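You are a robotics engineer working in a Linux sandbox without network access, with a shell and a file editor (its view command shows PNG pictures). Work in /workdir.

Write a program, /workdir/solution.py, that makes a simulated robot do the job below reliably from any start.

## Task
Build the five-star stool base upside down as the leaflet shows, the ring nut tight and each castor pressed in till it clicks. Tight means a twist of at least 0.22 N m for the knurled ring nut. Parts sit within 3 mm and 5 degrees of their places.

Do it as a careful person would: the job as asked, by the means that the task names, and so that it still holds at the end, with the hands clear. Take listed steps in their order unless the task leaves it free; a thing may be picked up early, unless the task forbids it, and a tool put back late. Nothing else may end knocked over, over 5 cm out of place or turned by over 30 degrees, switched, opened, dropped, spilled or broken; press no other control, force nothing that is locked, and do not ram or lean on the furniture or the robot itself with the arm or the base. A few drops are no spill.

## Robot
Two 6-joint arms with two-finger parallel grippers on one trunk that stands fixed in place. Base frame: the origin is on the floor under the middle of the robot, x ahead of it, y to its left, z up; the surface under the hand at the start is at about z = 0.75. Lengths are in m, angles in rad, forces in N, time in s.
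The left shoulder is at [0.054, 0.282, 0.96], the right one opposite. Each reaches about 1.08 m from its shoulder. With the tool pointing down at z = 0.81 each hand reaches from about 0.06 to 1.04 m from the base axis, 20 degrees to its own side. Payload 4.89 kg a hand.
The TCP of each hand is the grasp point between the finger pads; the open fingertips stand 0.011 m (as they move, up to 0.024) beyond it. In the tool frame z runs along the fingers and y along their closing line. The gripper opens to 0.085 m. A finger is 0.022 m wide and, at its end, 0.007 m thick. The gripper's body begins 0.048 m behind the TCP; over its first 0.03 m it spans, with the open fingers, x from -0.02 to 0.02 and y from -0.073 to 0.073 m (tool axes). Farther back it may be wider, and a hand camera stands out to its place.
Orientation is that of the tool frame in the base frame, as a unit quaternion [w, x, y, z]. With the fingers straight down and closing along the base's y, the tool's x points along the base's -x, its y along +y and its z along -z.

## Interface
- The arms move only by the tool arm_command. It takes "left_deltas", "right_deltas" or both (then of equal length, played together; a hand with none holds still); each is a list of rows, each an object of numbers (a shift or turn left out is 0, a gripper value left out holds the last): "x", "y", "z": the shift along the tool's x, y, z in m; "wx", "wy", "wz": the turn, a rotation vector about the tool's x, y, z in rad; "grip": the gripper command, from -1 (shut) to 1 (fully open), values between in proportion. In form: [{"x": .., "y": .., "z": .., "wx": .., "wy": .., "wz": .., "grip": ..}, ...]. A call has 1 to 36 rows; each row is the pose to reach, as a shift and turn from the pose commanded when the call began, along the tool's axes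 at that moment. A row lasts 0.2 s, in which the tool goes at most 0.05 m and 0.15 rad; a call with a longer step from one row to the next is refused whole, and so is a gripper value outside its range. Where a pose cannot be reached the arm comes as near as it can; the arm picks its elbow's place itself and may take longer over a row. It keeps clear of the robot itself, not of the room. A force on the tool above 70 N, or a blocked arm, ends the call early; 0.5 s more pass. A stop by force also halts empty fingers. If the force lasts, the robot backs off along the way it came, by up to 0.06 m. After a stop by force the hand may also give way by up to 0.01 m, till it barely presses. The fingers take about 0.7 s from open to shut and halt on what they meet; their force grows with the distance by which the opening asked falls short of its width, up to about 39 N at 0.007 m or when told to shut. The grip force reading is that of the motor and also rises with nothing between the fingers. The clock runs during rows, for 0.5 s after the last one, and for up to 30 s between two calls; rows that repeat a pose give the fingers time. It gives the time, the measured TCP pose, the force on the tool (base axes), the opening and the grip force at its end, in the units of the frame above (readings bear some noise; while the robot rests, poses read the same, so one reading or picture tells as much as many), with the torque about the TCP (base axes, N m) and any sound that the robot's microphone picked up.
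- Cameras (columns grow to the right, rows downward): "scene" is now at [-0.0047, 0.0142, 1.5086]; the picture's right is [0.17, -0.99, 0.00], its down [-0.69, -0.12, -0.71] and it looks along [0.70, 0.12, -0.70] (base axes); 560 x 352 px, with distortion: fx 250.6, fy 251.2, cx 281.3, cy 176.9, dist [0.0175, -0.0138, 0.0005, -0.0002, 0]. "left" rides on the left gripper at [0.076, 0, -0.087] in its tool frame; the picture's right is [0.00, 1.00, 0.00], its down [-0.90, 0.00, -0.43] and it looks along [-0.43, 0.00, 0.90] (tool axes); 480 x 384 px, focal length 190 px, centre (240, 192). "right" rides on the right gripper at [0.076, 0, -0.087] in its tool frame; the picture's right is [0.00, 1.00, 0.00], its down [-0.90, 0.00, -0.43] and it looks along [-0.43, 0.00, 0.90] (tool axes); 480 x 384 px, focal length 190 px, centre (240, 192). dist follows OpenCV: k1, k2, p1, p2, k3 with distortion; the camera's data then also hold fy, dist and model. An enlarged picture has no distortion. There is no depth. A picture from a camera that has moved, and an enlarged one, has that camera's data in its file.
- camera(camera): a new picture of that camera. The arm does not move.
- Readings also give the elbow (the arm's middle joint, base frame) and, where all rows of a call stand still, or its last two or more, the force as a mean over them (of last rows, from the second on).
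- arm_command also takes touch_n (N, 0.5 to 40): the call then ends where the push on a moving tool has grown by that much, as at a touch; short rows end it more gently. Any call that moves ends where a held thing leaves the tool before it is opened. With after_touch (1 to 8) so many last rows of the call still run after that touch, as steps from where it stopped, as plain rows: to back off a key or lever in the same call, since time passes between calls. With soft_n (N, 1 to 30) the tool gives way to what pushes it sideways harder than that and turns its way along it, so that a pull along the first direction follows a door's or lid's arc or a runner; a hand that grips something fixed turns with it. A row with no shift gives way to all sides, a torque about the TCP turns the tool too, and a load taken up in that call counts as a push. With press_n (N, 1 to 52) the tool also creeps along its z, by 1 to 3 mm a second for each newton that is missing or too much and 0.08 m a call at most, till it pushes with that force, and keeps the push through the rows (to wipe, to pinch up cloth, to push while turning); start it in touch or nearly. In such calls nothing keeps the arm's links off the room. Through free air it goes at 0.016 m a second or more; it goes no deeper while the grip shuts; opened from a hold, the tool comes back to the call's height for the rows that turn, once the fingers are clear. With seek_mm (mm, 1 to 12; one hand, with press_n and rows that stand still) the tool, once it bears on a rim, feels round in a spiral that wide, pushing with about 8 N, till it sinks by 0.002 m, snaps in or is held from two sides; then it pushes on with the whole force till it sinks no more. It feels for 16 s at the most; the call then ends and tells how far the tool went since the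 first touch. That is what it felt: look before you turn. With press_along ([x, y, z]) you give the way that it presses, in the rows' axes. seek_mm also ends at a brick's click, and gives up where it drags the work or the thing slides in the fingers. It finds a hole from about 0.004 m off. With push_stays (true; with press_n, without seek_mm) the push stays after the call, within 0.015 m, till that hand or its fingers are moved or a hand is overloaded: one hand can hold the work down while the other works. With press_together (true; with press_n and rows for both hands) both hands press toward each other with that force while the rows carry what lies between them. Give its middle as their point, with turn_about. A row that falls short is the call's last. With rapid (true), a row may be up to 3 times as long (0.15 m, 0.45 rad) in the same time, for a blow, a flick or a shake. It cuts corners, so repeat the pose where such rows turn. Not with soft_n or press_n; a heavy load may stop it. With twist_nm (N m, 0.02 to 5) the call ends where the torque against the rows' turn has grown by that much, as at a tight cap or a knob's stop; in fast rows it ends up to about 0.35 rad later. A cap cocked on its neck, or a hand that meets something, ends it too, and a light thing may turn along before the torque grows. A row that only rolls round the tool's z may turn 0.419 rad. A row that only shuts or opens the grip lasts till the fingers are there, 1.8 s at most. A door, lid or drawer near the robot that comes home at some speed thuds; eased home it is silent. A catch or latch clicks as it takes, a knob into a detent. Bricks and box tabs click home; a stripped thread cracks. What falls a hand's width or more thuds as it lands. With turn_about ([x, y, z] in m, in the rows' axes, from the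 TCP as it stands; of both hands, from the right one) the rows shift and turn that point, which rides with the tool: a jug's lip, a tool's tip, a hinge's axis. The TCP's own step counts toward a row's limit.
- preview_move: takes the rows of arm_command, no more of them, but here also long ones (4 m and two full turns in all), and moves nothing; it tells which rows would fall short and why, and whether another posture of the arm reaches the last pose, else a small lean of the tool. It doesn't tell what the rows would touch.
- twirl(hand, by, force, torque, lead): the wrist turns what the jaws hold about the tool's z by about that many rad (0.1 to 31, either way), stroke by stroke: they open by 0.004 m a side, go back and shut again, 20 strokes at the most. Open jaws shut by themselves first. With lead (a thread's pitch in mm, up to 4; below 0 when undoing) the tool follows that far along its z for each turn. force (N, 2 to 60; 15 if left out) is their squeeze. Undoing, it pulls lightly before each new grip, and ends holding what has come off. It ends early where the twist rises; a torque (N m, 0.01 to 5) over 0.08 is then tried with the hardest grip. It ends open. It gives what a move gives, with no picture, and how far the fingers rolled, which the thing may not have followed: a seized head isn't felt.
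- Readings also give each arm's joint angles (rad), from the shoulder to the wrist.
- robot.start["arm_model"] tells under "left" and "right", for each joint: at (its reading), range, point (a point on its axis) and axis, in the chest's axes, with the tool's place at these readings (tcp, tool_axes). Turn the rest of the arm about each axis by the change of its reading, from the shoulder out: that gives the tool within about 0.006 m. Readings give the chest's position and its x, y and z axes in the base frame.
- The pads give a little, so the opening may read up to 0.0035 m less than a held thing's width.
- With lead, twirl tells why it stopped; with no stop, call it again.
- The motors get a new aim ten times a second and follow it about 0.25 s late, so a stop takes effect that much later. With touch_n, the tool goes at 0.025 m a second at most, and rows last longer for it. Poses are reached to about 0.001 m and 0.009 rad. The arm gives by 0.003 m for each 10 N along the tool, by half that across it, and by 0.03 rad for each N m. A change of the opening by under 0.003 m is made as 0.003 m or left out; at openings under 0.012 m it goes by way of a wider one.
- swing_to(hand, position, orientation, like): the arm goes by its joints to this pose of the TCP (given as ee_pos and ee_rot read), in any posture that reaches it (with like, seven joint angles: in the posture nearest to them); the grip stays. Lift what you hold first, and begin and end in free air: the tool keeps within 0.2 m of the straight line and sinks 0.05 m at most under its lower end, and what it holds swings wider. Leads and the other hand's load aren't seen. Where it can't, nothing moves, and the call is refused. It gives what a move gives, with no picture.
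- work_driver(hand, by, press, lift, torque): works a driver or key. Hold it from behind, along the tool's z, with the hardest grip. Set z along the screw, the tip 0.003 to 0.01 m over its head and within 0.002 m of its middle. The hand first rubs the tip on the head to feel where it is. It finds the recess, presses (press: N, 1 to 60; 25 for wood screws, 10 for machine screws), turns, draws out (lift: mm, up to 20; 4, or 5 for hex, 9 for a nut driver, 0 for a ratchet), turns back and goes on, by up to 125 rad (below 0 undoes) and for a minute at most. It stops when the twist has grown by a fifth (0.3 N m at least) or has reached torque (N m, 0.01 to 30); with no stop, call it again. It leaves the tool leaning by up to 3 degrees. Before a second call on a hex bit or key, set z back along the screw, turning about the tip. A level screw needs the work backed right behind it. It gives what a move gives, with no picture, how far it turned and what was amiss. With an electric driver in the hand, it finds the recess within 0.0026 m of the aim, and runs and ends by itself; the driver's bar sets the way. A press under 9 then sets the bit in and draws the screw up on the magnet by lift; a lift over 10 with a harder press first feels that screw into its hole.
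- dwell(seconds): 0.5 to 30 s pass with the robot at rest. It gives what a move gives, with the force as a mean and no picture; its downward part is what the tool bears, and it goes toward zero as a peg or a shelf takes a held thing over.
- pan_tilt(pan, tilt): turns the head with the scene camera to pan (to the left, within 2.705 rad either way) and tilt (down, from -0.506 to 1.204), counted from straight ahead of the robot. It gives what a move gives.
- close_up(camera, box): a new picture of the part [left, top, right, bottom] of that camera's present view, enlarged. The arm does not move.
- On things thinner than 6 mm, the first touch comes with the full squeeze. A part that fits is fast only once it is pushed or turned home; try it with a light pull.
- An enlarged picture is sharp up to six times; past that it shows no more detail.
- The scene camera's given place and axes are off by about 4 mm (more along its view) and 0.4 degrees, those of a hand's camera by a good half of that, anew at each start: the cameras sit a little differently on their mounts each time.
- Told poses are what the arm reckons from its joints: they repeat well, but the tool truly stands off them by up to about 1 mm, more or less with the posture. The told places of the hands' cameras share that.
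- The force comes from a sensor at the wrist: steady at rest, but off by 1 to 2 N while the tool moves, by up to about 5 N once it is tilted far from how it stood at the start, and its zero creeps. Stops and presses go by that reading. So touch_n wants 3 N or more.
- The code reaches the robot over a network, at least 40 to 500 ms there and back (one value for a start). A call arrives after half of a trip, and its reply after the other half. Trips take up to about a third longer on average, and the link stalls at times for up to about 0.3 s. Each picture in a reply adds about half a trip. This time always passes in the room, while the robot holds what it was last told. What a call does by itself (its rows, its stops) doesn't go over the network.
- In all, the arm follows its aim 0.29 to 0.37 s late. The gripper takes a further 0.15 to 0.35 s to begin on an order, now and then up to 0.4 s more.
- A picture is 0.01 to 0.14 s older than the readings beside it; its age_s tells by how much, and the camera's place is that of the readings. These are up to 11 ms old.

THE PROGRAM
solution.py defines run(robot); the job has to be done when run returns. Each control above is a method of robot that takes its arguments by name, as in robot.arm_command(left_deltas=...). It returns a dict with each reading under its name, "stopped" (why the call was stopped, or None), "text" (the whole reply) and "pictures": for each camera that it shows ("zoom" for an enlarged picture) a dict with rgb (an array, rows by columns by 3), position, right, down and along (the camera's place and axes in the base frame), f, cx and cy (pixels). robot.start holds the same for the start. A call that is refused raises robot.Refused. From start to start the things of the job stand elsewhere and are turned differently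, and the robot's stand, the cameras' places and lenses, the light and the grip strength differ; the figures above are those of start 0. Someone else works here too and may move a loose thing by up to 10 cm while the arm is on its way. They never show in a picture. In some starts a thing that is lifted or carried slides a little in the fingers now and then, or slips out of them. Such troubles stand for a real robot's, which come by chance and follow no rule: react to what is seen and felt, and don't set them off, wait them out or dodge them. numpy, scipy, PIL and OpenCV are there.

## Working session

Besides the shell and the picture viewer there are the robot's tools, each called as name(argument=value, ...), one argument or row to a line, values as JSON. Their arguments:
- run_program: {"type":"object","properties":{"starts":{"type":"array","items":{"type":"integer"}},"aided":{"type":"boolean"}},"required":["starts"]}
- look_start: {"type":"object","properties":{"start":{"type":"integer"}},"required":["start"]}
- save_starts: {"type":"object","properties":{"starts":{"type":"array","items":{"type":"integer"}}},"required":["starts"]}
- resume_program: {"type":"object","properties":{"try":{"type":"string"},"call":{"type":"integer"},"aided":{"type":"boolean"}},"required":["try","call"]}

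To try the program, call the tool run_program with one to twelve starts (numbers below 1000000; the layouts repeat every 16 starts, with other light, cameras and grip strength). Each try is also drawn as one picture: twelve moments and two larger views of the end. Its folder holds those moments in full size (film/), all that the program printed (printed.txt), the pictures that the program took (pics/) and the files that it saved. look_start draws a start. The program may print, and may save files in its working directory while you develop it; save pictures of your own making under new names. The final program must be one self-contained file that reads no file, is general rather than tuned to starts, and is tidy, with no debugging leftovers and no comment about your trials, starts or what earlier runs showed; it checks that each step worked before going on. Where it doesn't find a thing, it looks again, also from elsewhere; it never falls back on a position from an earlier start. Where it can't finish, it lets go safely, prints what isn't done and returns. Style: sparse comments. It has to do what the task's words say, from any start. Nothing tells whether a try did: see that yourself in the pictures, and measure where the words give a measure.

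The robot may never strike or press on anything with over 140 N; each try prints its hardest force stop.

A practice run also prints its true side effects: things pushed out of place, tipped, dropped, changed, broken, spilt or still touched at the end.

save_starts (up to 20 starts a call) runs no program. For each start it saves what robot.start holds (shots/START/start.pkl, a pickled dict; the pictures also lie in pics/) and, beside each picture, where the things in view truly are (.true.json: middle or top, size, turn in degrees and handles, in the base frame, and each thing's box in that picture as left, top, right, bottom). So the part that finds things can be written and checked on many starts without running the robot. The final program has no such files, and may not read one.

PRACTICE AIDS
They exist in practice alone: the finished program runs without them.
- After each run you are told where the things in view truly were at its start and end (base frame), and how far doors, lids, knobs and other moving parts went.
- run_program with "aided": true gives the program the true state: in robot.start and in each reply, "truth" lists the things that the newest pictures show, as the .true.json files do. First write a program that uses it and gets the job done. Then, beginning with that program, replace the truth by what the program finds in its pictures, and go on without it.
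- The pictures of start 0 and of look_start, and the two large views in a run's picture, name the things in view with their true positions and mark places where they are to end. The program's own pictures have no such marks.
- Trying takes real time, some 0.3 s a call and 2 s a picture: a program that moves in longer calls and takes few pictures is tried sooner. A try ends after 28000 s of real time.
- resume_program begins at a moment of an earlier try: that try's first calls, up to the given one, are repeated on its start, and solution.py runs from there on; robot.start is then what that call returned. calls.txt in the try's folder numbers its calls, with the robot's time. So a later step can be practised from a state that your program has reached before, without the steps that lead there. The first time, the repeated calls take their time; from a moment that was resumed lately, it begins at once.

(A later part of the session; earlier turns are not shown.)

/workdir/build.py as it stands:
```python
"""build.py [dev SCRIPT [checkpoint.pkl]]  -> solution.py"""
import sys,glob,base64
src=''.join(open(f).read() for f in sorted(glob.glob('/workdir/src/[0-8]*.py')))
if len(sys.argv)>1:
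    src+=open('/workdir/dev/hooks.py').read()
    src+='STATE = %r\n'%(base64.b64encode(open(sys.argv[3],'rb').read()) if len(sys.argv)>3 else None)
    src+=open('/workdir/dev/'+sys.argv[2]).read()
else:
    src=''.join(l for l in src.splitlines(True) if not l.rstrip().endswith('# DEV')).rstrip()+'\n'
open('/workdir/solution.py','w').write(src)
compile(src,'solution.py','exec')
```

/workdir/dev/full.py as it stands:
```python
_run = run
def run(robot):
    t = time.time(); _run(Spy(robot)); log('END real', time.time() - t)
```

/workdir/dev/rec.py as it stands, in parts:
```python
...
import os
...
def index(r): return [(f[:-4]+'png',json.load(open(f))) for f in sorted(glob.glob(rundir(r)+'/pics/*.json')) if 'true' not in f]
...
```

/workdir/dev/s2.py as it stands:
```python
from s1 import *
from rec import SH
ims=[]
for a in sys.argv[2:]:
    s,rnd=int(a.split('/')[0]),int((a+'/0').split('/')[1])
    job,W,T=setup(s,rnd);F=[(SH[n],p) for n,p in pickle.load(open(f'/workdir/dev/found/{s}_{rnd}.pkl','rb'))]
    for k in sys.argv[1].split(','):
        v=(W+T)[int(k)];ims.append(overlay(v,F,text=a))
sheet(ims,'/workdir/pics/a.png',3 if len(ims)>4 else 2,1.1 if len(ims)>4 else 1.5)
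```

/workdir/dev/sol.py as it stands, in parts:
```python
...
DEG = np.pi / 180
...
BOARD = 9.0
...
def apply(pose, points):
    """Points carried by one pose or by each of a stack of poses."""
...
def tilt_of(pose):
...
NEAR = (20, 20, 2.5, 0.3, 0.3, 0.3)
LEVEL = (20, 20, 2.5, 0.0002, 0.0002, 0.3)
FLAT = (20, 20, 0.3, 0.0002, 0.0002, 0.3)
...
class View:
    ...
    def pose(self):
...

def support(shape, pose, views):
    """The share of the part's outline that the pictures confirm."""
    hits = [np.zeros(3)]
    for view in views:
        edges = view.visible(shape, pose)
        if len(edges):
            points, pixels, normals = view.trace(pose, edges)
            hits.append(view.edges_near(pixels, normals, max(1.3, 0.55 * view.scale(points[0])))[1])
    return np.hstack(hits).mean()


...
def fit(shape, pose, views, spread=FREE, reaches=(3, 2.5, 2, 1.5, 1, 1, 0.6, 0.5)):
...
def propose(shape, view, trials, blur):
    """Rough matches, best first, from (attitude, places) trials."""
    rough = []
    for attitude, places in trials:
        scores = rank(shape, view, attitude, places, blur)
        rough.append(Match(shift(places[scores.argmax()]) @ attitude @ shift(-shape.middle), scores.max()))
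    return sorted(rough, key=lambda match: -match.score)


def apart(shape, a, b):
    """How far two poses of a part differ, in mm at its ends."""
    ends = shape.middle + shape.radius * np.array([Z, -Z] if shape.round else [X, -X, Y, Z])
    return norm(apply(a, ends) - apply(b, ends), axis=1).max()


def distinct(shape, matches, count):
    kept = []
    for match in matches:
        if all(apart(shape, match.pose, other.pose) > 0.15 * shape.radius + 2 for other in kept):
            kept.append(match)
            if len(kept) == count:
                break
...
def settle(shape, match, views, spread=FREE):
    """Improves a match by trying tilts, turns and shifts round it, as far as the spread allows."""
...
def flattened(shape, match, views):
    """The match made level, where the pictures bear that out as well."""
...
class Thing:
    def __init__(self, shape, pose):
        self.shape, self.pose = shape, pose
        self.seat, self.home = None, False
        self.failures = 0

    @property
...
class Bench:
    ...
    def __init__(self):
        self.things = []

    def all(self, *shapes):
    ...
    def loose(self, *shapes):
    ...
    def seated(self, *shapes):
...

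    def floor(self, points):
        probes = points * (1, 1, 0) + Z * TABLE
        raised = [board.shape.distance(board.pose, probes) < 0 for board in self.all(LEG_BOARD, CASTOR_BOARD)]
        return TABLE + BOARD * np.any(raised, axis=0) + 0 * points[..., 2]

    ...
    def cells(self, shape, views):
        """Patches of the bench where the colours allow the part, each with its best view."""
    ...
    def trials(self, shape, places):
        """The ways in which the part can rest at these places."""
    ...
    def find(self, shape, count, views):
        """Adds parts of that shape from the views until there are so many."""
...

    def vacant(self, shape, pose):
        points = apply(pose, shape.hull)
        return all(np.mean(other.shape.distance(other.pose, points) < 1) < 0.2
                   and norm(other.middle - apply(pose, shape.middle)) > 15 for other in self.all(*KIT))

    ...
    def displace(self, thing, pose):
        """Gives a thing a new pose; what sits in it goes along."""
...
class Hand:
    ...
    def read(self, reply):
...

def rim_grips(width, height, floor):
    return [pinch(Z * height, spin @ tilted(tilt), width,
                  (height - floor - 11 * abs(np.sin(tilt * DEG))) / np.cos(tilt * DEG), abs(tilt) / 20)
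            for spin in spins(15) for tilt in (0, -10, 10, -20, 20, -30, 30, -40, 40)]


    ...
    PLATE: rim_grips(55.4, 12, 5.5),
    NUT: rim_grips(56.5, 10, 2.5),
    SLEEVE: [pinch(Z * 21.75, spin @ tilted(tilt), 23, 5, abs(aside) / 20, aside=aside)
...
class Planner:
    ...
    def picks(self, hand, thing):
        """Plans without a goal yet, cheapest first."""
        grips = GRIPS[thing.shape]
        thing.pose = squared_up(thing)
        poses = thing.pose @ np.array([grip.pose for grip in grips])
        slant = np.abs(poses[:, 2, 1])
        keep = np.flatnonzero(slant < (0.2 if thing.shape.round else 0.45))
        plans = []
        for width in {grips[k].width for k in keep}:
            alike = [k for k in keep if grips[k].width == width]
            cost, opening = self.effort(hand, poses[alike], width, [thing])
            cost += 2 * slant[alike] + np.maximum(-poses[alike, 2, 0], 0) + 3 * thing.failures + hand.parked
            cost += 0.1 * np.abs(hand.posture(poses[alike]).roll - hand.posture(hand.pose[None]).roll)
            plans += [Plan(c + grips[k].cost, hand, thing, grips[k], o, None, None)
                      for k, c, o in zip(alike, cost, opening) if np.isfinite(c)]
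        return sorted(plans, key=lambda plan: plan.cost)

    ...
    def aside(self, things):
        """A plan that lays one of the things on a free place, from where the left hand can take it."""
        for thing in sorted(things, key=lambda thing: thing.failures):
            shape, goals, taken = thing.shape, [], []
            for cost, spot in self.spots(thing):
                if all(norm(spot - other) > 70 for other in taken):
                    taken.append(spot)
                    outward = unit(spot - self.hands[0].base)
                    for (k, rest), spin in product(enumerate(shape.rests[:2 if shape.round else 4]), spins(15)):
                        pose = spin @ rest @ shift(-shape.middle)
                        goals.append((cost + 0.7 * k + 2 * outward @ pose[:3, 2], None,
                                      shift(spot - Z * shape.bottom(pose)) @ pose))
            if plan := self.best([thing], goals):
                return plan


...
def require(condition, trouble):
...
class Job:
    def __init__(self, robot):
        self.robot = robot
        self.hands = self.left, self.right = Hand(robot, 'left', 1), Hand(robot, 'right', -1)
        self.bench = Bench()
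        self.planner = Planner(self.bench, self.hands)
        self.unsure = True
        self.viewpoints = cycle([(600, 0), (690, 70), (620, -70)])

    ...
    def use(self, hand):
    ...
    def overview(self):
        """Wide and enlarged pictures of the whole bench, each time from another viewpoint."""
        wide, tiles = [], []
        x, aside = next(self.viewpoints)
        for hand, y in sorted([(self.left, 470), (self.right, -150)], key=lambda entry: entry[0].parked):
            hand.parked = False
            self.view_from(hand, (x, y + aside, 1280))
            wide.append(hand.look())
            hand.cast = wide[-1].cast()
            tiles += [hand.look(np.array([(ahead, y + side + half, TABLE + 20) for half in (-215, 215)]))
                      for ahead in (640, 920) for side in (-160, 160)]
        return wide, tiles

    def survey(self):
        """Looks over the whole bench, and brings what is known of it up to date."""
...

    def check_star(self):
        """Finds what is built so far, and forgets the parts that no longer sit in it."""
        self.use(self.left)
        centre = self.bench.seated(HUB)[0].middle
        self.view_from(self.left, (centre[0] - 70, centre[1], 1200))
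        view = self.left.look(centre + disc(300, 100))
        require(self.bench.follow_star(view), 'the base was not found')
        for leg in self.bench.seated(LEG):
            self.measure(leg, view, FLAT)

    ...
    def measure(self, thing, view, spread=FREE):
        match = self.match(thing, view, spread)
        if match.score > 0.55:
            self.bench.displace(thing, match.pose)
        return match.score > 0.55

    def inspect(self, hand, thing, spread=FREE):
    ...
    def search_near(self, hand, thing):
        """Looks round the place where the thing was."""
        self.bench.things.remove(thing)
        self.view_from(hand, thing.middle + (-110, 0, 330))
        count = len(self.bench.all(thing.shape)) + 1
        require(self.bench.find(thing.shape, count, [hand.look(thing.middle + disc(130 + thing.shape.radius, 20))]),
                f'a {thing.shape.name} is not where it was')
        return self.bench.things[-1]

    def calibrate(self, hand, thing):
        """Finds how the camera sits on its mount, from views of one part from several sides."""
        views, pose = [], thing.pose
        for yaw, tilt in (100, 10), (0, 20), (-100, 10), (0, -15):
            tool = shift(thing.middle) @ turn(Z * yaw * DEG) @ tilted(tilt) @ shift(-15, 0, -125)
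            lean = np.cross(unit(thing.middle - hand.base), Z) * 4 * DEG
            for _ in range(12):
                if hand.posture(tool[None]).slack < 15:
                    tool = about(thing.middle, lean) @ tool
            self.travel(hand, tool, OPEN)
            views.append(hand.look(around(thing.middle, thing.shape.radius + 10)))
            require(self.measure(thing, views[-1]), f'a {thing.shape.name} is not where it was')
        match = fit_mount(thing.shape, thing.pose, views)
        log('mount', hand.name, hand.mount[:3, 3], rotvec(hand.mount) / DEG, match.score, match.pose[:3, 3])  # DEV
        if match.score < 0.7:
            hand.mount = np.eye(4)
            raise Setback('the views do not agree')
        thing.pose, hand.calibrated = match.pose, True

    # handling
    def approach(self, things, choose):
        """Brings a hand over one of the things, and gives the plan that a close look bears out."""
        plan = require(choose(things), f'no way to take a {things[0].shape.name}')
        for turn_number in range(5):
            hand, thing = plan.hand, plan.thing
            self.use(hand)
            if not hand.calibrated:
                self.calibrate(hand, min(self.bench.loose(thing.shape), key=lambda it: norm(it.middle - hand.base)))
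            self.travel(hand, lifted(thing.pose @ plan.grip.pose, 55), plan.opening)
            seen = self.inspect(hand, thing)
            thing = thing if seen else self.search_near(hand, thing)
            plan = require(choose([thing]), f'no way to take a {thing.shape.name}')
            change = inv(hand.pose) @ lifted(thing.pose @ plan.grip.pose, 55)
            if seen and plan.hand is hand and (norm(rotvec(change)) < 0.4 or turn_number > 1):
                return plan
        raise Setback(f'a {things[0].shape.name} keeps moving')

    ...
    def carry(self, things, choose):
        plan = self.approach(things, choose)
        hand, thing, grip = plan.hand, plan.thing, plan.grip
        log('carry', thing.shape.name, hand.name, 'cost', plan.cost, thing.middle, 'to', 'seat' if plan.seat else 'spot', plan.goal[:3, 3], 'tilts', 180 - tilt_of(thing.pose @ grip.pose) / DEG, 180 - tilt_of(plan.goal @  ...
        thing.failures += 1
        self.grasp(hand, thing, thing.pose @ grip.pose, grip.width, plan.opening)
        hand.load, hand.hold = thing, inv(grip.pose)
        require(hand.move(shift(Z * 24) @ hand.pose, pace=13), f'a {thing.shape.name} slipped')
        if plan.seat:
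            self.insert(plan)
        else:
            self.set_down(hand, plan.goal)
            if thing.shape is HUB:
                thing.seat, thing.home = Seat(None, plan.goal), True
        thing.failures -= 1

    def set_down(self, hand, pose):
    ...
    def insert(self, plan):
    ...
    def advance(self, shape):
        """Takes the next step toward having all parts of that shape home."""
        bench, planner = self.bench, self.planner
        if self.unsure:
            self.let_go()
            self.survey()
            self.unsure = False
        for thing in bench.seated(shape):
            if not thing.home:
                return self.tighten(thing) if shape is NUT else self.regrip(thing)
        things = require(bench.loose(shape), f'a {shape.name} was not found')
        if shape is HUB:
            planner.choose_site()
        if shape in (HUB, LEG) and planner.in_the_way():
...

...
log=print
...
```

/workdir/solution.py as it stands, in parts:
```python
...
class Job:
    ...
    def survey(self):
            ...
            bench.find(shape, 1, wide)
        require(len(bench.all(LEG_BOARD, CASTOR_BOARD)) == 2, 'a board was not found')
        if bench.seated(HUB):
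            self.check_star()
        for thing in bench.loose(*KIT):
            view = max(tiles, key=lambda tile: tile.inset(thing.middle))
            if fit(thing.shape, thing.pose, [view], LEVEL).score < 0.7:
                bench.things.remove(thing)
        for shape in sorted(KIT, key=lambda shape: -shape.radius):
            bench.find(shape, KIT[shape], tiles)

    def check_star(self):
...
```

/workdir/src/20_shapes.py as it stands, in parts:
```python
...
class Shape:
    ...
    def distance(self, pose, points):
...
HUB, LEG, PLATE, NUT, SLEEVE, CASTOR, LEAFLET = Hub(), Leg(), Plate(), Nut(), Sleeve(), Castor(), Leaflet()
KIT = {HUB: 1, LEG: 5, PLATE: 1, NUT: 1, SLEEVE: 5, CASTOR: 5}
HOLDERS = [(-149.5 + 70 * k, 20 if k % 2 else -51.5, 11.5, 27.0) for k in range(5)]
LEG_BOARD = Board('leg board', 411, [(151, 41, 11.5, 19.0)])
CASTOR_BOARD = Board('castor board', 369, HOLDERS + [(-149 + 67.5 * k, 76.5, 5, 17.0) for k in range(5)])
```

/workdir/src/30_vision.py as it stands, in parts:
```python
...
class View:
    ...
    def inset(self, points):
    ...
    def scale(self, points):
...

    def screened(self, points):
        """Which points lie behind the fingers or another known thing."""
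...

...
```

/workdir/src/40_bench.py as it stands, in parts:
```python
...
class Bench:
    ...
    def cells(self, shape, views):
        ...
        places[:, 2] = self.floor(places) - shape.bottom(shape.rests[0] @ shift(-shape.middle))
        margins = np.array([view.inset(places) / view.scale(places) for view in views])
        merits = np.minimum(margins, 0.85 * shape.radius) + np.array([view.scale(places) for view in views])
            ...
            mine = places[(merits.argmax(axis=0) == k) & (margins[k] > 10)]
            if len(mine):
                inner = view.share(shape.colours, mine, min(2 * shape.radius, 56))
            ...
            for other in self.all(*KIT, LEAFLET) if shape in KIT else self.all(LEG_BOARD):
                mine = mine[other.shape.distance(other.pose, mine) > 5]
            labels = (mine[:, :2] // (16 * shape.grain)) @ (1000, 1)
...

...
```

```bash
cd /workdir/dev; python3 - <<'E'
s=open('../src/40_bench.py').read()
old=s[s.index("        margins = np.array([view.inset"):s.index("            if len(mine):")]
s=s.replace(old,'''        choice = np.argmax([view.merit(places, shape) for view in views], axis=0)
        for k, view in enumerate(views):
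            mine = places[(choice == k) & (view.inset(places) > 8)]
''')
open('../src/40_bench.py','w').write(s)
s=open('../src/30_vision.py').read()
s=s.replace('''    def screened(self''','''    def merit(self, points, shape):
        """How well a part at these places shows: large, and not cut off."""
        whole = self.inset(points) / self.scale(points) / min(0.85 * shape.radius, 80)
        return self.f / norm(points - self.eye, axis=-1) ** 2 * np.clip(whole, 0, 1) ** 4

    def screened(self''')
open('../src/30_vision.py','w').write(s)
E
export OMP_NUM_THREADS=1 OPENBLAS_NUM_THREADS=1; python3 s5.py | head -1; python3 s1.py | cut -c1-220
```

```text
16/0 33s  | 0.59 0.66 0.97 | hub .77 | leg .86 .85 .84 .85 .75 | ret .95 | rin .91 | sle .98 .98/10 .93 .89 .84 | cas .84 .79 .72 .59/6 .50/112 .51/107 .53/115 .54/123 .47/93 .54/102 .73/23
     BAD castor true [ 668. -158.  803.] tilt 3 got [ 671. -152.  772.] 23
17/0 26s leg board:0 castor board:0 | 0.54 0.54 0.47 0.47 0.45 0.44 0.43 0.42 0.42 0.4 0.4 0.38 0.37 0.36 0.34 0.54 0.54 0.49 0.46 0.46 0.44 0.43 0.43 0.43 0.42 0.42 0.4 0.39 0.39 0.38 0.34 0.96 | hub .92 | leg .78/18 .7
     BAD leg true [794. 570. 777.] tilt 0 got [801. 573. 769.] 18
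     BAD castor true [ 820. -113.  803.] tilt 3 got [ 833. -102.  772.] 31
18/0 31s  | 0.57 0.69 0.96 | hub .96 | leg .85 .88/6 .74 .71/11 .66/15 | ret .92 | rin .92 | sle .98/6 .93 .91 .92/14 .86 | cas .83 .77/78 .76 .70/74 .65/31
     BAD sleeve true [ 770. -122.  771.] tilt 0 got [ 776. -123.  762.] 14
     BAD leg true [831. 474. 777.] tilt 0 got [835. 474. 778.] 15
     BAD castor true [ 820. -213.  803.] tilt 3 got [ 832. -225.  773.] 31
19/0 27s  | 0.68 0.89 0.95 | hub .80 | leg .81/18 .79/11 .73/8 .84 .79/10 | ret .95 | rin .93 | sle .98 .98 .89 .86 .85 | cas .85 .84 .82 .84 .74
     BAD leg true [775. 574. 777.] tilt 0 got [781. 578. 770.] 18
20/0 31s leg board:0 castor board:0 | 0.53 0.48 0.47 0.47 0.47 0.46 0.38 0.36 0.36 0.34 0.32 0.32 0.32 0.3 0.3 0.53 0.49 0.41 0.4 0.39 0.37 0.36 0.35 0.34 0.33 0.33 0.33 0.3 0.93 | hub .91 | leg .63 .79 .57 .62 .56/12 .4
21/0 36s  | 0.79 0.65 0.82 | hub .79 | leg .90 .90 .90 .81/2 .81/15 | ret .94 | rin .91/13 | sle .98 .98/10 .98/8 .87 .84 | cas .88/95 .79 .85/82 .62/29 .56
     BAD leg true [788. 453. 777.] tilt 0 got [792. 453. 778.] 15
     BAD castor true [ 820. -213.  803.] tilt 3 got [ 831. -225.  775.] 29
22/0 33s  | 0.75 0.64 0.97 | hub .75 | leg .86 .89 .89 .85 .85/19 | ret .92 | rin .93 | sle .98 .98 .98/6 .87 .79/80 | cas .80 .75/92 .60/82 .65/39 .63/76
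     BAD leg true [795. 556. 777.] tilt 0 got [799. 557. 779.] 19
     BAD castor true [ 607. -198.  803.] tilt 3 got [ 628. -205.  783.] 82
     BAD castor true [ 672. -121.  803.] tilt 3 got [ 628. -205.  783.] 82
     BAD castor true [ 812. -111.  803.] tilt 3 got [ 823. -101.  775.] 39
23/0 33s  | 0.58 0.66 0.96 | hub .92 | leg .86 .85 .83 .74/14 .91/4 | ret .93 | rin .91 | sle .98 .96 .89 .83 .75/79 | cas .85 .78 .87 .73 .62/36
     BAD leg true [775. 524. 777.] tilt 0 got [779. 524. 778.] 14
24/0 30s  | 0.62 0.78 0.93 | hub .93 | leg .81/10 .77/5 .80/8 .88 .74/5 | ret .89/8 | rin .85/16 | sle .92/81 .95 .89 .86 .78 | cas .88/3 .76 .78 .78 .73/92
     BAD castor true [549. -72. 778.] tilt 88 got [531. -60. 784.] 92
25/0 28s  | 0.66 0.83 0.88 | hub .88 | leg .72/13 .74 .63 .71/9 .83 | ret .85/8 | rin .87/3 | sle .98 .94 .94 .87 .82 | cas .92/4 .81 .82 .74 .81/96
     BAD leg true [711. 573. 777.] tilt 0 got [714. 576. 772.] 13
26/0 27s  | 0.61 0.55 0.94 | hub .94 | leg .79/17 .88 .68/7 .85 .64/10 | ret .92 | rin .88/10 | sle .97/7 .93 .96 .82 .81 | cas .76 .78/91 .73 .70 .56/99
     BAD leg true [778. 557. 777.] tilt 0 got [785. 560. 769.] 17
     BAD castor true [ 574. -241.  777.] tilt 68 got [ 616. -119.  784.] 91
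27/0 22s  | 0.61 0.65 0.93 | hub .94 | leg .86 .83 .85 .78 .78/12 | ret .88 | rin .92/14 | sle .98 .98/7 .95 .87 .87 | cas .85/82 .84/96 .80/97 .68/13 .60/98
     BAD leg true [788. 575. 777.] tilt 0 got [792. 576. 777.] 12
     BAD castor true [ 680. -113.  803.] tilt 3 got [ 705. -117.  778.] 98
     BAD castor true [ 820. -113.  803.] tilt 3 got [ 831. -107.  773.] 13
28/0 31s  | 0.64 0.67 0.97 | hub .76 | leg .81/7 .78 .76/23 .75 .62/14 | ret .92 | rin .91 | sle .97 .96 .92/79 .86 .92/18 | cas .83 .82 .80 .63/32 .63/106
     BAD leg true [776. 476. 777.] tilt 0 got [783. 476. 778.] 23
     BAD leg true [832. 476. 777.] tilt 0 got [837. 476. 778.] 14
     BAD sleeve true [ 836. -118.  771.] tilt 0 got [ 844. -118.  762.] 18
     BAD castor true [ 565. -301.  782.] tilt 95 got [ 543. -336.  779.] 106
     BAD castor true [ 820. -213.  803.] tilt 3 got [ 835. -225.  773.] 32
29/0 35s  | 0.68 0.67 0.93 | hub .93 | leg .88 .88 .85 .82 .80/18 | ret .94 | rin .90 | sle .98 .93/80 .90 .86 .74/79 | cas .81 .76 .77/107 .71 .70/75
     BAD leg true [793. 562. 777.] tilt 0 got [796. 564. 778.] 18
     BAD castor true [ 562. -197.  780.] tilt 87 got [ 550. -190.  773.] 75
30/0 28s castor board:0 | 0.58 0.54 0.52 0.48 0.47 0.46 0.45 0.45 0.42 0.4 0.4 0.39 0.39 0.35 0.34 0.33 0.31 0.97 | hub .95 | leg .88 .88 .88 .82 .80/12 | ret .95 | rin .94 | sle .91 .85 .87 .84 .82 | cas .80 .74 .83 .71
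     BAD castor true [750. -85. 803.] tilt 3 got [758. -73. 773.] 32
31/0 33s  | 0.62 0.86 0.97 | hub .89 | leg .78/9 .70 .76 .73/14 .83 | ret .92 | rin .87/11 | sle .98 .90 .88/81 .84 .85 | cas .79 .80 .66 .66/99 .69
     BAD leg true [775. 574. 777.] tilt 0 got [783. 578. 769.] 14
     BAD castor true [ 570. -202.  783.] tilt 100 got [ 545. -205.  785.] 99
numpy/_core/fromnumeric.py:3860: RuntimeWarning: Mean of empty slice.
  return _methods._mean(a, axis=axis, dtype=dtype,
numpy/_core/_methods.py:144: RuntimeWarning: invalid value encountered in scalar divide
  ret = ret.dtype.type(ret / rcount)
Traceback (most recent call last):
  File "/workdir/dev/s5.py", line 7, in <module>
    b.find(sh,1,W);P=b.things[-1].pose;P[2,3]=750;vs=T[:4] if sh is LEG_BOARD else T[4:]
                     ~~~~~~~~^^^^
IndexError: list index out of range
```

```bash
cd /workdir/dev; python3 s2.py 0,1 16 18; grep -n "class Board" -A22 ../src/20_shapes.py
```

```text
222:class Board(Shape):
223-    """A plywood board with round posts, each given as x, y, radius and height."""
224-    colours, middle, grain = ('wood',), (0, 0, BOARD), 6.0
225-    yaws = [turn(Z * a * DEG) for a in range(-40, 41, 2)]
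226-
227-    def __init__(self, name, length, posts):
228-        self.name, self.half, self.posts = name, (length / 2, 107.0), posts
229-        a, b = self.half
230-        self.edges = mirrored(line((a, 0, BOARD), (a, b, BOARD), (-a, b, BOARD), (-a, 0, BOARD), spacing=5))
231-        self.edges += [ring(radius, height, x, y)[::2] for x, y, radius, height in posts if radius > 10]
232-        super().__init__()
233-
234-    def solid(self, x, y, z):
235-        posts = [common(radial(x - a, y - b) - radius, z - height) for a, b, radius, height in self.posts]
236-        return joined(common(np.abs(x) - self.half[0], np.abs(y) - self.half[1], z - BOARD), *posts)
237-
238-
239-class Leaflet(Shape):
240-    name, colours, middle, grain, yaws = 'leaflet', ('light',), (10, 0, 17), 8.0, Board.yaws
241-    edges = mirrored(line((0, 0, 0), (0, 212, 0), (60, 212, 104), spacing=6))
242-
243-    @staticmethod
244-    def solid(x, y, z):
```

View /workdir/pics/a.png

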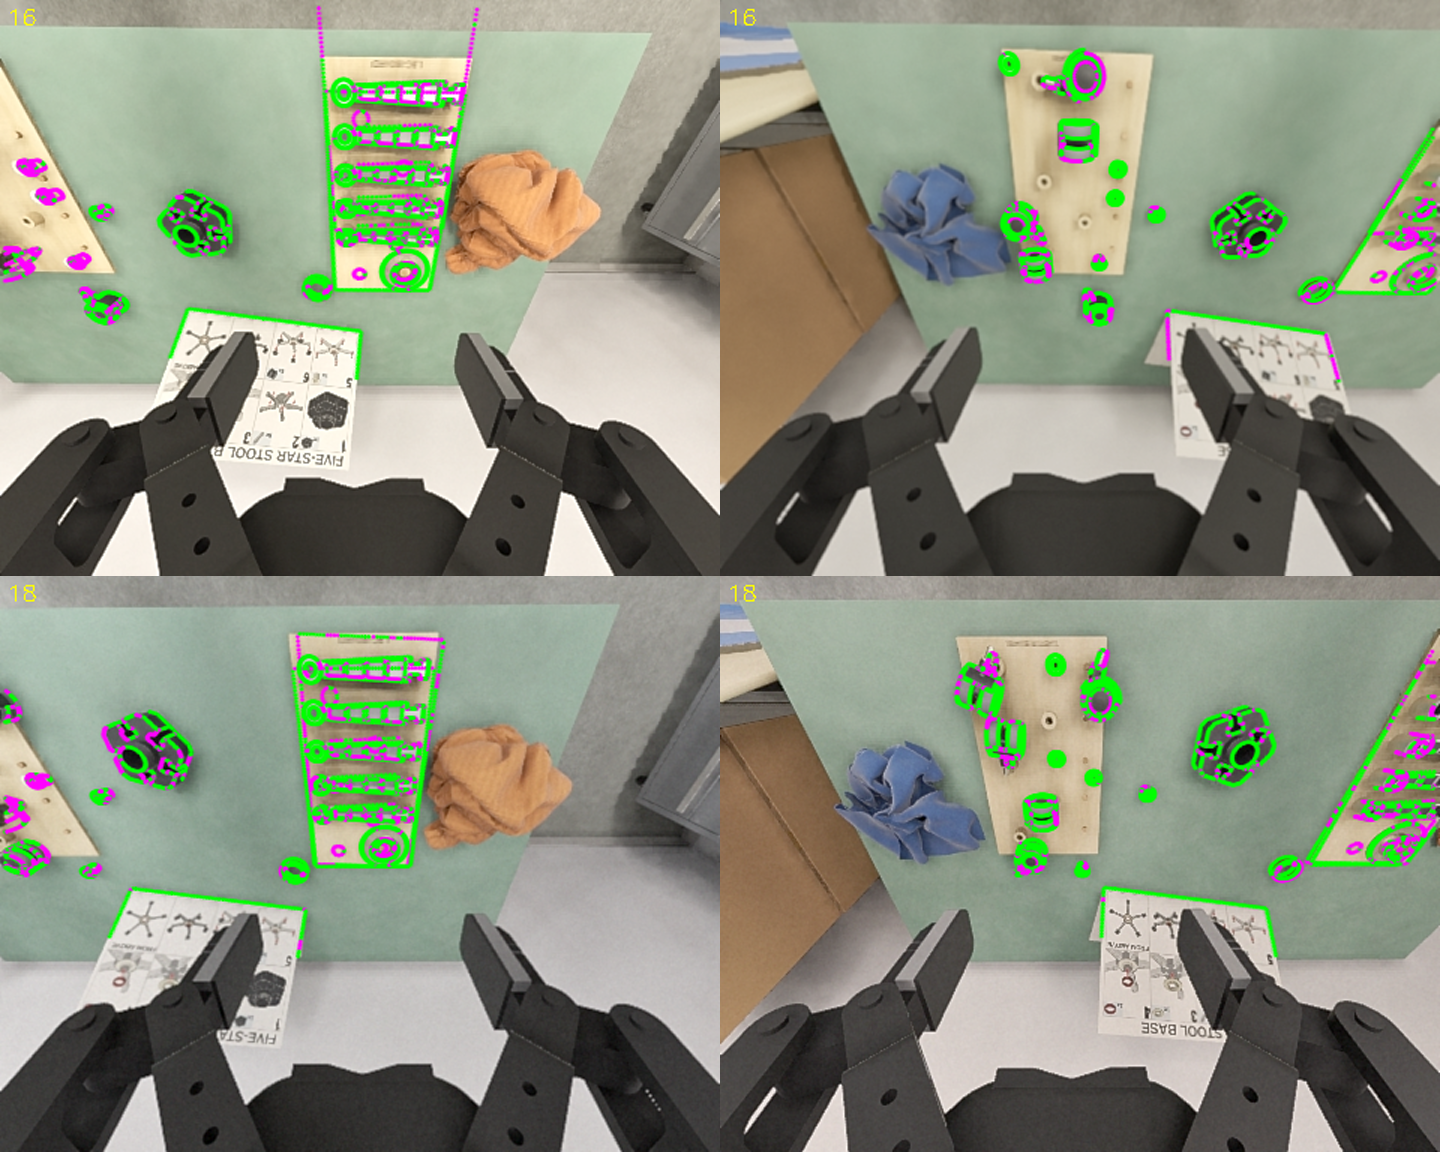

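```bash
cd /workdir/dev; python3 - <<'E'
s=open('../src/20_shapes.py').read()
s=s.replace("107.0","108.0")
s=s.replace('''z - BOARD), *posts)
''','''z - BOARD), *posts)

    def bottom(self, pose):
        return pose[2, 3]
''')
open('../src/20_shapes.py','w').write(s)
s=open('../src/40_bench.py').read()
s=s.replace("mine = mine[other.shape.distance(other.pose, mine) > 5]","mine = mine[other.shape.distance(other.pose, mine) > 1.6 * shape.grain]")
open('../src/40_bench.py','w').write(s)
E
export OMP_NUM_THREADS=1 OPENBLAS_NUM_THREADS=1; python3 s5.py | head -4
```

```text
[-1.05 -0.19 -0.98  0.  ] [-0.16  0.    0.   -1.61] [[ 0.    1.12 -0.3  -0.28]
 [ 0.    0.59  0.   -1.22]
 [ 0.    0.    0.   -1.49]
 [-0.98  0.    0.   -2.25]
```

```bash
cd /workdir/dev; sed -i "s/108.0/107.3/; s/'leg board', 411/'leg board', 410/" ../src/20_shapes.py; export OMP_NUM_THREADS=1 OPENBLAS_NUM_THREADS=1; python3 s1.py | cut -c1-220
```

```text
16/0 29s  | 0.98 0.72 0.97 | hub .77 | leg .86 .85 .84 .85 .75 | ret .95 | rin .91 | sle .98 .96 .94 .89 .82 | cas .94/4 .88 .79 .79/3 .72
17/0 26s  | 0.95 0.78 0.96 | hub .92 | leg .88/3 .83 .86 .84/3 .77/14 | ret .94 | rin .90 | sle .98 .98/6 .87 .84 .84 | cas .91/3 .87 .74 .75/101 .78/95
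     BAD leg true [794. 570. 777.] tilt 0 got [798. 571. 778.] 14
18/0 25s  | 0.97 0.77 0.96 | hub .96 | leg .85 .88/6 .74 .71/11 .66/15 | ret .92 | rin .92 | sle .98/5 .92 .91 .86 .91/11 | cas .88/3 .82 .72 .76/78 .71/75
     BAD leg true [831. 474. 777.] tilt 0 got [835. 474. 778.] 15
19/0 32s  | 0.97 0.88 0.95 | hub .80 | leg .89/7 .83 .85 .89/3 .78 | ret .95 | rin .93 | sle .98 .98 .89 .86 .85 | cas .85 .84 .82 .84 .76
20/0 25s  | 0.92 0.78 0.93 | hub .91 | leg .85 .85 .84 .82 .70/13 | ret .89 | rin .88 | sle .98 .98/7 .86 .87/8 .77/80 | cas .83 .84 .77 .76 .84/67
     BAD leg true [799. 557. 777.] tilt 0 got [803. 558. 778.] 13
21/0 32s  | 0.93 0.79 0.82 | hub .79 | leg .90 .90 .90 .81/2 .81/15 | ret .94 | rin .91/13 | sle .98 .98/6 .91 .87 .83 | cas .88/2 .85/95 .78 .85/82 .69
     BAD leg true [788. 453. 777.] tilt 0 got [792. 453. 778.] 15
22/0 24s  | 0.94 0.77 0.97 | hub .75 | leg .86 .89 .89 .85 .85/19 | ret .92 | rin .93 | sle .98 .96 .92 .87 .79/80 | cas .96/4 .93/9 .89/3 .78 .75/92
     BAD leg true [795. 556. 777.] tilt 0 got [799. 557. 779.] 19
23/0 25s  | 0.97 0.82 0.96 | hub .92 | leg .86 .85 .83 .74/14 .91/4 | ret .93 | rin .91 | sle .98 .96 .90 .87 .75/79 | cas .86 .87 .85/3 .84/85 .73
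     BAD leg true [775. 524. 777.] tilt 0 got [779. 524. 778.] 14
24/0 33s  | 0.84 0.79 0.93 | hub .93 | leg .89 .90 .87 .87 .83 | ret .89/8 | rin .85/16 | sle .95 .89 .89/79 .86 .78 | cas .88/3 .76 .78 .78 .81/88
25/0 27s  | 0.84 0.84 0.88 | hub .88 | leg .84 .88/6 .80 .76 .75/12 | ret .85/8 | rin .91 | sle .98 .94 .94 .87 .82 | cas .92/4 .81 .82 .75 .74
     BAD leg true [767. 572. 777.] tilt 0 got [771. 572. 778.] 12
26/0 27s  | 0.96 0.84 0.94 | hub .94 | leg .88 .85 .87 .85 .84/15 | ret .92 | rin .88/10 | sle .97/7 .93 .96 .82 .81 | cas .76 .78/91 .73 .70 .61/86
     BAD leg true [778. 557. 777.] tilt 0 got [782. 559. 779.] 15
     BAD castor true [ 574. -241.  777.] tilt 68 got [ 616. -119.  784.] 91
27/0 21s  | 0.94 0.86 0.93 | hub .94 | leg .86 .83 .85 .78 .78/12 | ret .88 | rin .92/14 | sle .98 .92 .90 .87 .85 | cas .95/4 .90/4 .77 .84/96 .80/97
     BAD leg true [788. 575. 777.] tilt 0 got [792. 576. 777.] 12
28/0 33s  | 0.97 0.63 0.97 | hub .76 | leg .81/7 .78 .76/23 .75 .62/14 | ret .92 | rin .91 | sle .97 .91 .92/79 .86 .84 | cas .84/3 .81 .82 .80 .63/106
     BAD leg true [776. 476. 777.] tilt 0 got [783. 476. 778.] 23
     BAD leg true [832. 476. 777.] tilt 0 got [837. 476. 778.] 14
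     BAD castor true [ 565. -301.  782.] tilt 95 got [ 543. -336.  779.] 106
29/0 22s  | 0.93 0.89 0.93 | hub .93 | leg .88 .88 .85 .82 .80/18 | ret .94 | rin .90 | sle .98 .93/80 .85 .86 .74/79 | cas .82/107 .80 .75 .71 .70/75
     BAD leg true [793. 562. 777.] tilt 0 got [796. 564. 778.] 18
     BAD castor true [ 562. -197.  780.] tilt 87 got [ 550. -190.  773.] 75
30/0 23s  | 0.83 0.8 0.97 | hub .95 | leg .88 .88 .88 .82 .80/12 | ret .95 | rin .94 | sle .93 .85 .84 .83 .82 | cas .81/3 .81 .74 .83 .74
31/0 25s  | 0.93 0.86 0.97 | hub .89 | leg .88/6 .83 .79 .81 .75/16 | ret .92 | rin .87/11 | sle .98 .90 .88/81 .84 .85 | cas .79 .79 .69 .73 .60
     BAD leg true [775. 574. 777.] tilt 0 got [779. 576. 778.] 16
     BAD castor true [ 570. -202.  783.] tilt 100 got [ 541. -201.  774.] 90
```

```bash
cd /workdir/dev; python3 rec.py 013_start3 43 45 53 37 58 56
```

```text
(no output)
```

View /workdir/pics/a.png

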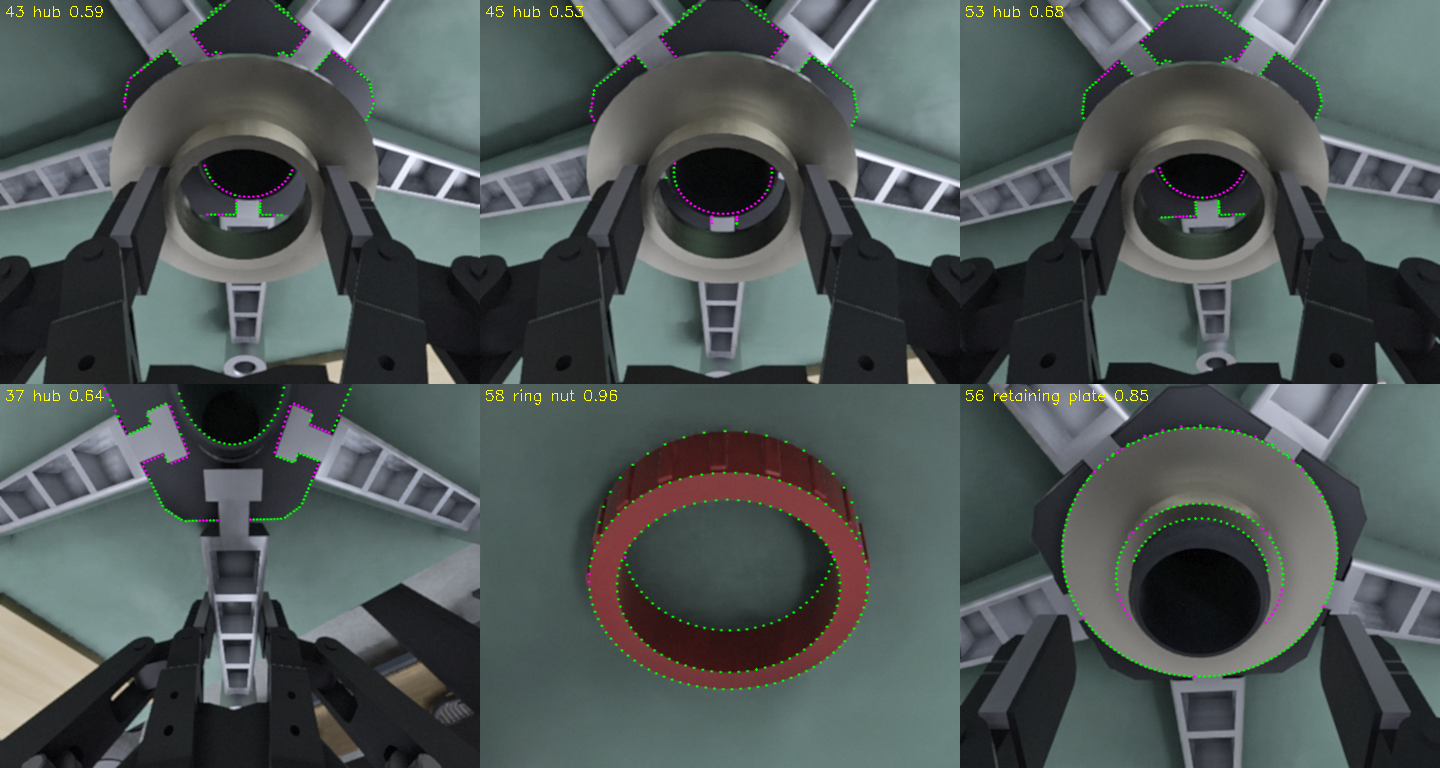

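```bash
cd /workdir; python3 - <<'E'
def sub(f,*pairs):
    s=open(f).read()
    for a,b in zip(pairs[::2],pairs[1::2]):
        assert s.count(a)==1,(f,a,s.count(a))
        s=s.replace(a,b)
    open(f,'w').write(s)
open('dev/ed.py','w').write('''def sub(f,*pairs):
    f='/workdir/src/'+f
    import glob; f=glob.glob(f+'*')[0]
    s=open(f).read()
    for a,b in zip(pairs[::2],pairs[1::2]):
        if isinstance(a,tuple):
            assert s.count(a[0])==1,(f,a,s.count(a[0]))
            i=s.index(a[0]);j=s.index(a[1],i) if a[1] else len(s);s=s[:i]+b+s[j:];continue
        assert s.count(a)==1,(f,a,s.count(a))
        s=s.replace(a,b)
    open(f,'w').write(s)
''')
import sys;sys.path.insert(0,'dev')
from ed import sub
sub('40',"        self.failures = 0\n","",
"        self.things = []\n","        self.things, self.mishaps = [], []\n",
"    def floor(self","""    def failures(self, thing):
        \"\"\"How often work on a thing at this place has failed.\"\"\"
        return sum(norm(place - thing.middle) < 20 for place in self.mishaps)

    def floor(self""",
("        rough = []\n        for view, places","    def vacant"),'''        rough = []
        for view, places in self.cells(shape, views):
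            for match in distinct(shape, propose(shape, view, self.trials(shape, places), 0.5 * shape.grain), 2):
                rough.append((match, best_views(views, shape, match.pose)))
        rough.sort(key=lambda entry: -entry[0].score)
        spread = NEAR if shape in KIT else FLAT
        reaches = shape.grain * np.array([1.3, 1, 0.8, 0.6, 0.5, 0.4, 0.3, 0.2])
        fine = [(fit(shape, match.pose, seen, spread, reaches), seen) for match, seen in rough[:8 + 8 * count]]
        fine.sort(key=lambda entry: 0.05 * self.failures(Thing(shape, entry[0].pose)) - entry[0].score)
        for match, seen in fine:
            if len(self.all(shape)) < count and match.score > 0.3 and self.vacant(shape, match.pose):
                if shape in KIT:
                    match = flattened(shape, settle(shape, match, seen, NEAR), seen)
                log('  cand', shape.name, apply(match.pose, shape.middle).round(), round(tilt_of(match.pose) / DEG), round(match.score, 2))  # DEV
                if match.score > shape.sure and self.vacant(shape, match.pose):
                    self.things.append(Thing(shape, match.pose))
        return len(self.all(shape)) == count

''')
sub('30',"def support(",'''def best_views(views, shape, pose):
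    """The view that shows the part best, and that camera's more enlarged ones that show its middle."""
    middle = apply(pose, shape.middle)
    best = max(views, key=lambda view: view.merit(middle, shape))
    return [best] + [view for view in views if view.hand is best.hand and view.f > 1.5 * best.f and view.inset(middle) > 0]


def support(''')
sub('60',"3 * thing.failures + hand.parked","3 * self.bench.failures(thing) + hand.parked",
"key=lambda thing: thing.failures","key=self.bench.failures",
"def rim_grips(width, height, floor):","def rim_grips(width, height, floor, cost=0.0):",
"np.cos(tilt * DEG), abs(tilt) / 20)","np.cos(tilt * DEG), cost + abs(tilt) / 20)",
"rim_grips(56.5, 10, 2.5)","rim_grips(56.5, 10, 3) + rim_grips(56.5, 10, 5.5, 1.0)")
sub('70',"[(600, 0), (690, 70), (620, -70)]","[(555, 0), (555, 30), (520, -50), (580, 70)]",
"for ahead in (640, 920)","for ahead in (625, 900)",
("#TMP","    def check_star"),'''        require(len(bench.all(LEG_BOARD, CASTOR_BOARD)) == 2, 'a board was not found')
        if bench.seated(HUB):
            self.check_star()
        for thing in bench.loose(*KIT):
            if fit(thing.shape, thing.pose, best_views(tiles + wide, thing.shape, thing.pose), LEVEL).score < 0.7:
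                bench.things.remove(thing)
        for shape in sorted(KIT, key=lambda shape: -shape.radius):
            bench.find(shape, KIT[shape], tiles + wide)

''',
'''        if match.score > 0.55:
            self.bench.displace(thing, match.pose)
        return match.score > 0.55
''','''        expected = thing.home and apart(thing.shape, match.pose, thing.pose) < 2.5
        found = match.score > (0.42 if expected else 0.62)
        if found:
            self.bench.displace(thing, match.pose)
        return found
''',
"        self.bench.things.remove(thing)\n        self.view_from","        self.bench.things.remove(thing)\n        self.bench.mishaps.append(thing.middle)\n        self.view_from",
("    def calibrate(","        for yaw, tilt in"),'''    def calibrate(self, hand, shape):
        """Finds how the camera sits on its mount, from views of one part from several sides."""
        things = require(self.bench.loose(shape), f'a {shape.name} was not found')
        thing, views = min(things, key=lambda it: norm(it.middle - hand.base) + 300 * self.bench.failures(it)), []
        self.use(hand)
        self.bench.mishaps.append(thing.middle)
''',
"        thing.pose, hand.calibrated = match.pose, True\n","        hand.calibrated = True\n        self.bench.mishaps.pop()\n",
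'''            if not hand.calibrated:
                self.calibrate(hand, min(self.bench.loose(thing.shape), key=lambda it: norm(it.middle - hand.base)))
''','',
"        thing.failures += 1\n","        self.bench.mishaps.append(thing.middle)\n",
"        thing.failures -= 1\n","        self.bench.mishaps.pop()\n",
'''            self.survey()
            self.unsure = False
''','''            self.survey()
            if not self.left.calibrated:
                self.calibrate(self.right, CASTOR)
                self.calibrate(self.left, HUB)
                return bench.things.clear()
            self.unsure = False
''')
E
python3 build.py dev full.py; cd dev; python3 s1.py 16 21 22 28 | cut -c1-220
```

```text
16/0 31s  | 0.98 0.72 0.97 | hub .87 | leg .86 .85 .84 .85 .83 | ret .95 | rin .91 | sle .98 .96 .94 .89 .82 | cas .93/4 .88 .79 .79/3 .72
21/0 41s  | 0.93 0.79 0.82 | hub .89 | leg .90 .90 .90 .81/2 .81 | ret .94 | rin .91/13 | sle .98 .98/6 .91 .87 .83 | cas .88/2 .85/95 .78 .84/82 .69
22/0 32s  | 0.94 0.77 0.97 | hub .88 | leg .86 .89 .89 .85 .85 | ret .92 | rin .93 | sle .98 .96 .92 .87 .80/79 | cas .96/4 .93/9 .89/3 .78 .75/92
28/0 27s  | 0.97 0.63 0.97 | hub .85 | leg .83/4 .82 .77 .76 .69 | ret .92 | rin .91 | sle .97 .91 .92/79 .86 .84 | cas .84/3 .81 .82 .80 .61/105
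     BAD castor true [ 565. -301.  782.] tilt 95 got [ 541. -333.  779.] 105
```

run_program(
  starts=[17,19],
)

```text
start 17: the program ran to its end; ended at 623 s after 379 calls; force stops 0; side effects: none; picture: runs/016_start17/film.png
truly, at the start (base frame, m): slotted hub middle [0.809, 0.273, 0.783], turned -174.0 degrees; aluminium leg middle [0.626, 0.58, 0.777], turned -93.0 degrees; nylon sleeve middle [0.565, -0.012, 0.762], turned 71.0 degrees; aluminium leg middle [0.682, 0.577, 0.777], turned -93.0 degrees; nylon sleeve middle [0.778, -0.046, 0.771], turned 5.0 degrees; aluminium leg middle [0.738, 0.574, 0.777], turned -93.0 degrees; nylon sleeve middle [0.655, -0.113, 0.771], turned -121.0 degrees; aluminium leg middle [0.794, 0.57, 0.777], turned -93.0 degrees; nylon sleeve middle [0.986, -0.011, 0.762], turned 156.0 degrees; aluminium leg middle [0.849, 0.567, 0.777], turned -93.0 degrees; nylon sleeve middle [0.849, -0.034, 0.771], turned -93.0 degrees; retaining plate middle [0.943, 0.607, 0.767], turned -93.0 degrees; push-in castor middle [0.616, -0.193, 0.783], turned 24.0 degrees; push-in castor middle [0.591, -0.107, 0.783], turned -160.0 degrees; push-in castor middle [0.77, -0.205, 0.784], turned -29.0 degrees; push-in castor middle [0.82, -0.113, 0.803], turned -90.0 degrees
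truly, at the end (base frame, m): slotted hub middle [0.736, 0.218, 0.783], turned 121.0 degrees; aluminium leg middle [0.697, 0.109, 0.768], turned -110.0 degrees; nylon sleeve middle [0.565, -0.012, 0.762], turned 71.0 degrees; aluminium leg middle [0.709, 0.335, 0.768], turned 106.0 degrees; nylon sleeve middle [0.778, -0.046, 0.771], turned 5.0 degrees; aluminium leg middle [0.84, 0.285, 0.768], turned 34.0 degrees; nylon sleeve middle [0.655, -0.113, 0.771], turned -121.0 degrees; aluminium leg middle [0.832, 0.145, 0.768], turned -38.0 degrees; nylon sleeve middle [0.986, -0.011, 0.762], turned 156.0 degrees; aluminium leg middle [0.621, 0.227, 0.768], turned 178.0 degrees; nylon sleeve middle [0.849, -0.034, 0.771], turned -93.0 degrees; retaining plate middle [0.74, 0.22, 0.794], turned -145.0 degrees; push-in castor middle [0.616, -0.193, 0.783], turned 24.0 degrees; push-in castor middle [0.591, -0.107, 0.783], turned -160.0 degrees; push-in castor middle [0.77, -0.205, 0.784], turned -29.0 degrees; push-in castor middle [0.82, -0.113, 0.803], turned -90.0 degrees
Trying again: the views do not agree.
Trying again: the views do not agree.
Trying again: the views do not agree.
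Trying again: the nut is not tight.
Trying again: the nut is not tight.
Trying again: the nut is not tight.
Trying again: the nut is not tight.
Not fitted: 1 x ring nut, 5 x sleeve, 5 x castor

start 19: the program ran to its end; ended at 169 s after 93 calls; force stops 0; side effects: none; picture: runs/016_start19/film.png
truly, at the start (base frame, m): slotted hub middle [0.78, 0.237, 0.783], turned -13.0 degrees; aluminium leg middle [0.607, 0.575, 0.777], turned -90.0 degrees; nylon sleeve middle [0.683, -0.082, 0.772], turned 76.0 degrees; aluminium leg middle [0.663, 0.575, 0.777], turned -90.0 degrees; nylon sleeve middle [0.755, -0.104, 0.771], turned 113.0 degrees; aluminium leg middle [0.719, 0.575, 0.777], turned -90.0 degrees; nylon sleeve middle [0.683, -0.128, 0.771], turned -125.0 degrees; aluminium leg middle [0.775, 0.575, 0.777], turned -90.0 degrees; nylon sleeve middle [0.797, -0.049, 0.771], turned -13.0 degrees; aluminium leg middle [0.831, 0.575, 0.777], turned -90.0 degrees; nylon sleeve middle [0.918, -0.069, 0.771], turned 61.0 degrees; retaining plate middle [0.922, 0.62, 0.767], turned -90.0 degrees; push-in castor middle [0.599, -0.201, 0.783], turned 0.0 degrees; push-in castor middle [0.618, -0.111, 0.783], turned 12.0 degrees; push-in castor middle [0.702, -0.188, 0.783], turned 85.0 degrees; push-in castor middle [0.847, -0.107, 0.783], turned 69.0 degrees
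truly, at the end (base frame, m): slotted hub middle [0.78, 0.237, 0.783], turned -13.0 degrees; aluminium leg middle [0.607, 0.575, 0.777], turned -90.0 degrees; nylon sleeve middle [0.683, -0.082, 0.772], turned 76.0 degrees; aluminium leg middle [0.663, 0.575, 0.777], turned -90.0 degrees; nylon sleeve middle [0.755, -0.104, 0.771], turned 113.0 degrees; aluminium leg middle [0.719, 0.575, 0.777], turned -90.0 degrees; nylon sleeve middle [0.683, -0.128, 0.771], turned -125.0 degrees; aluminium leg middle [0.775, 0.575, 0.777], turned -90.0 degrees; nylon sleeve middle [0.797, -0.049, 0.771], turned -13.0 degrees; aluminium leg middle [0.831, 0.575, 0.777], turned -90.0 degrees; nylon sleeve middle [0.918, -0.069, 0.771], turned 61.0 degrees; retaining plate middle [0.922, 0.62, 0.767], turned -90.0 degrees; push-in castor middle [0.599, -0.201, 0.783], turned 0.0 degrees; push-in castor middle [0.618, -0.111, 0.783], turned 12.0 degrees; push-in castor middle [0.702, -0.188, 0.783], turned 85.0 degrees; push-in castor middle [0.847, -0.107, 0.783], turned 69.0 degrees
Trying again: the views do not agree.
Trying again: the views do not agree.
Trying again: the views do not agree.
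Trying again: the views do not agree.
Not fitted: 1 x hub, 5 x leg, 1 x retaining plate, 1 x ring nut, 5 x sleeve, 5 x castor
```

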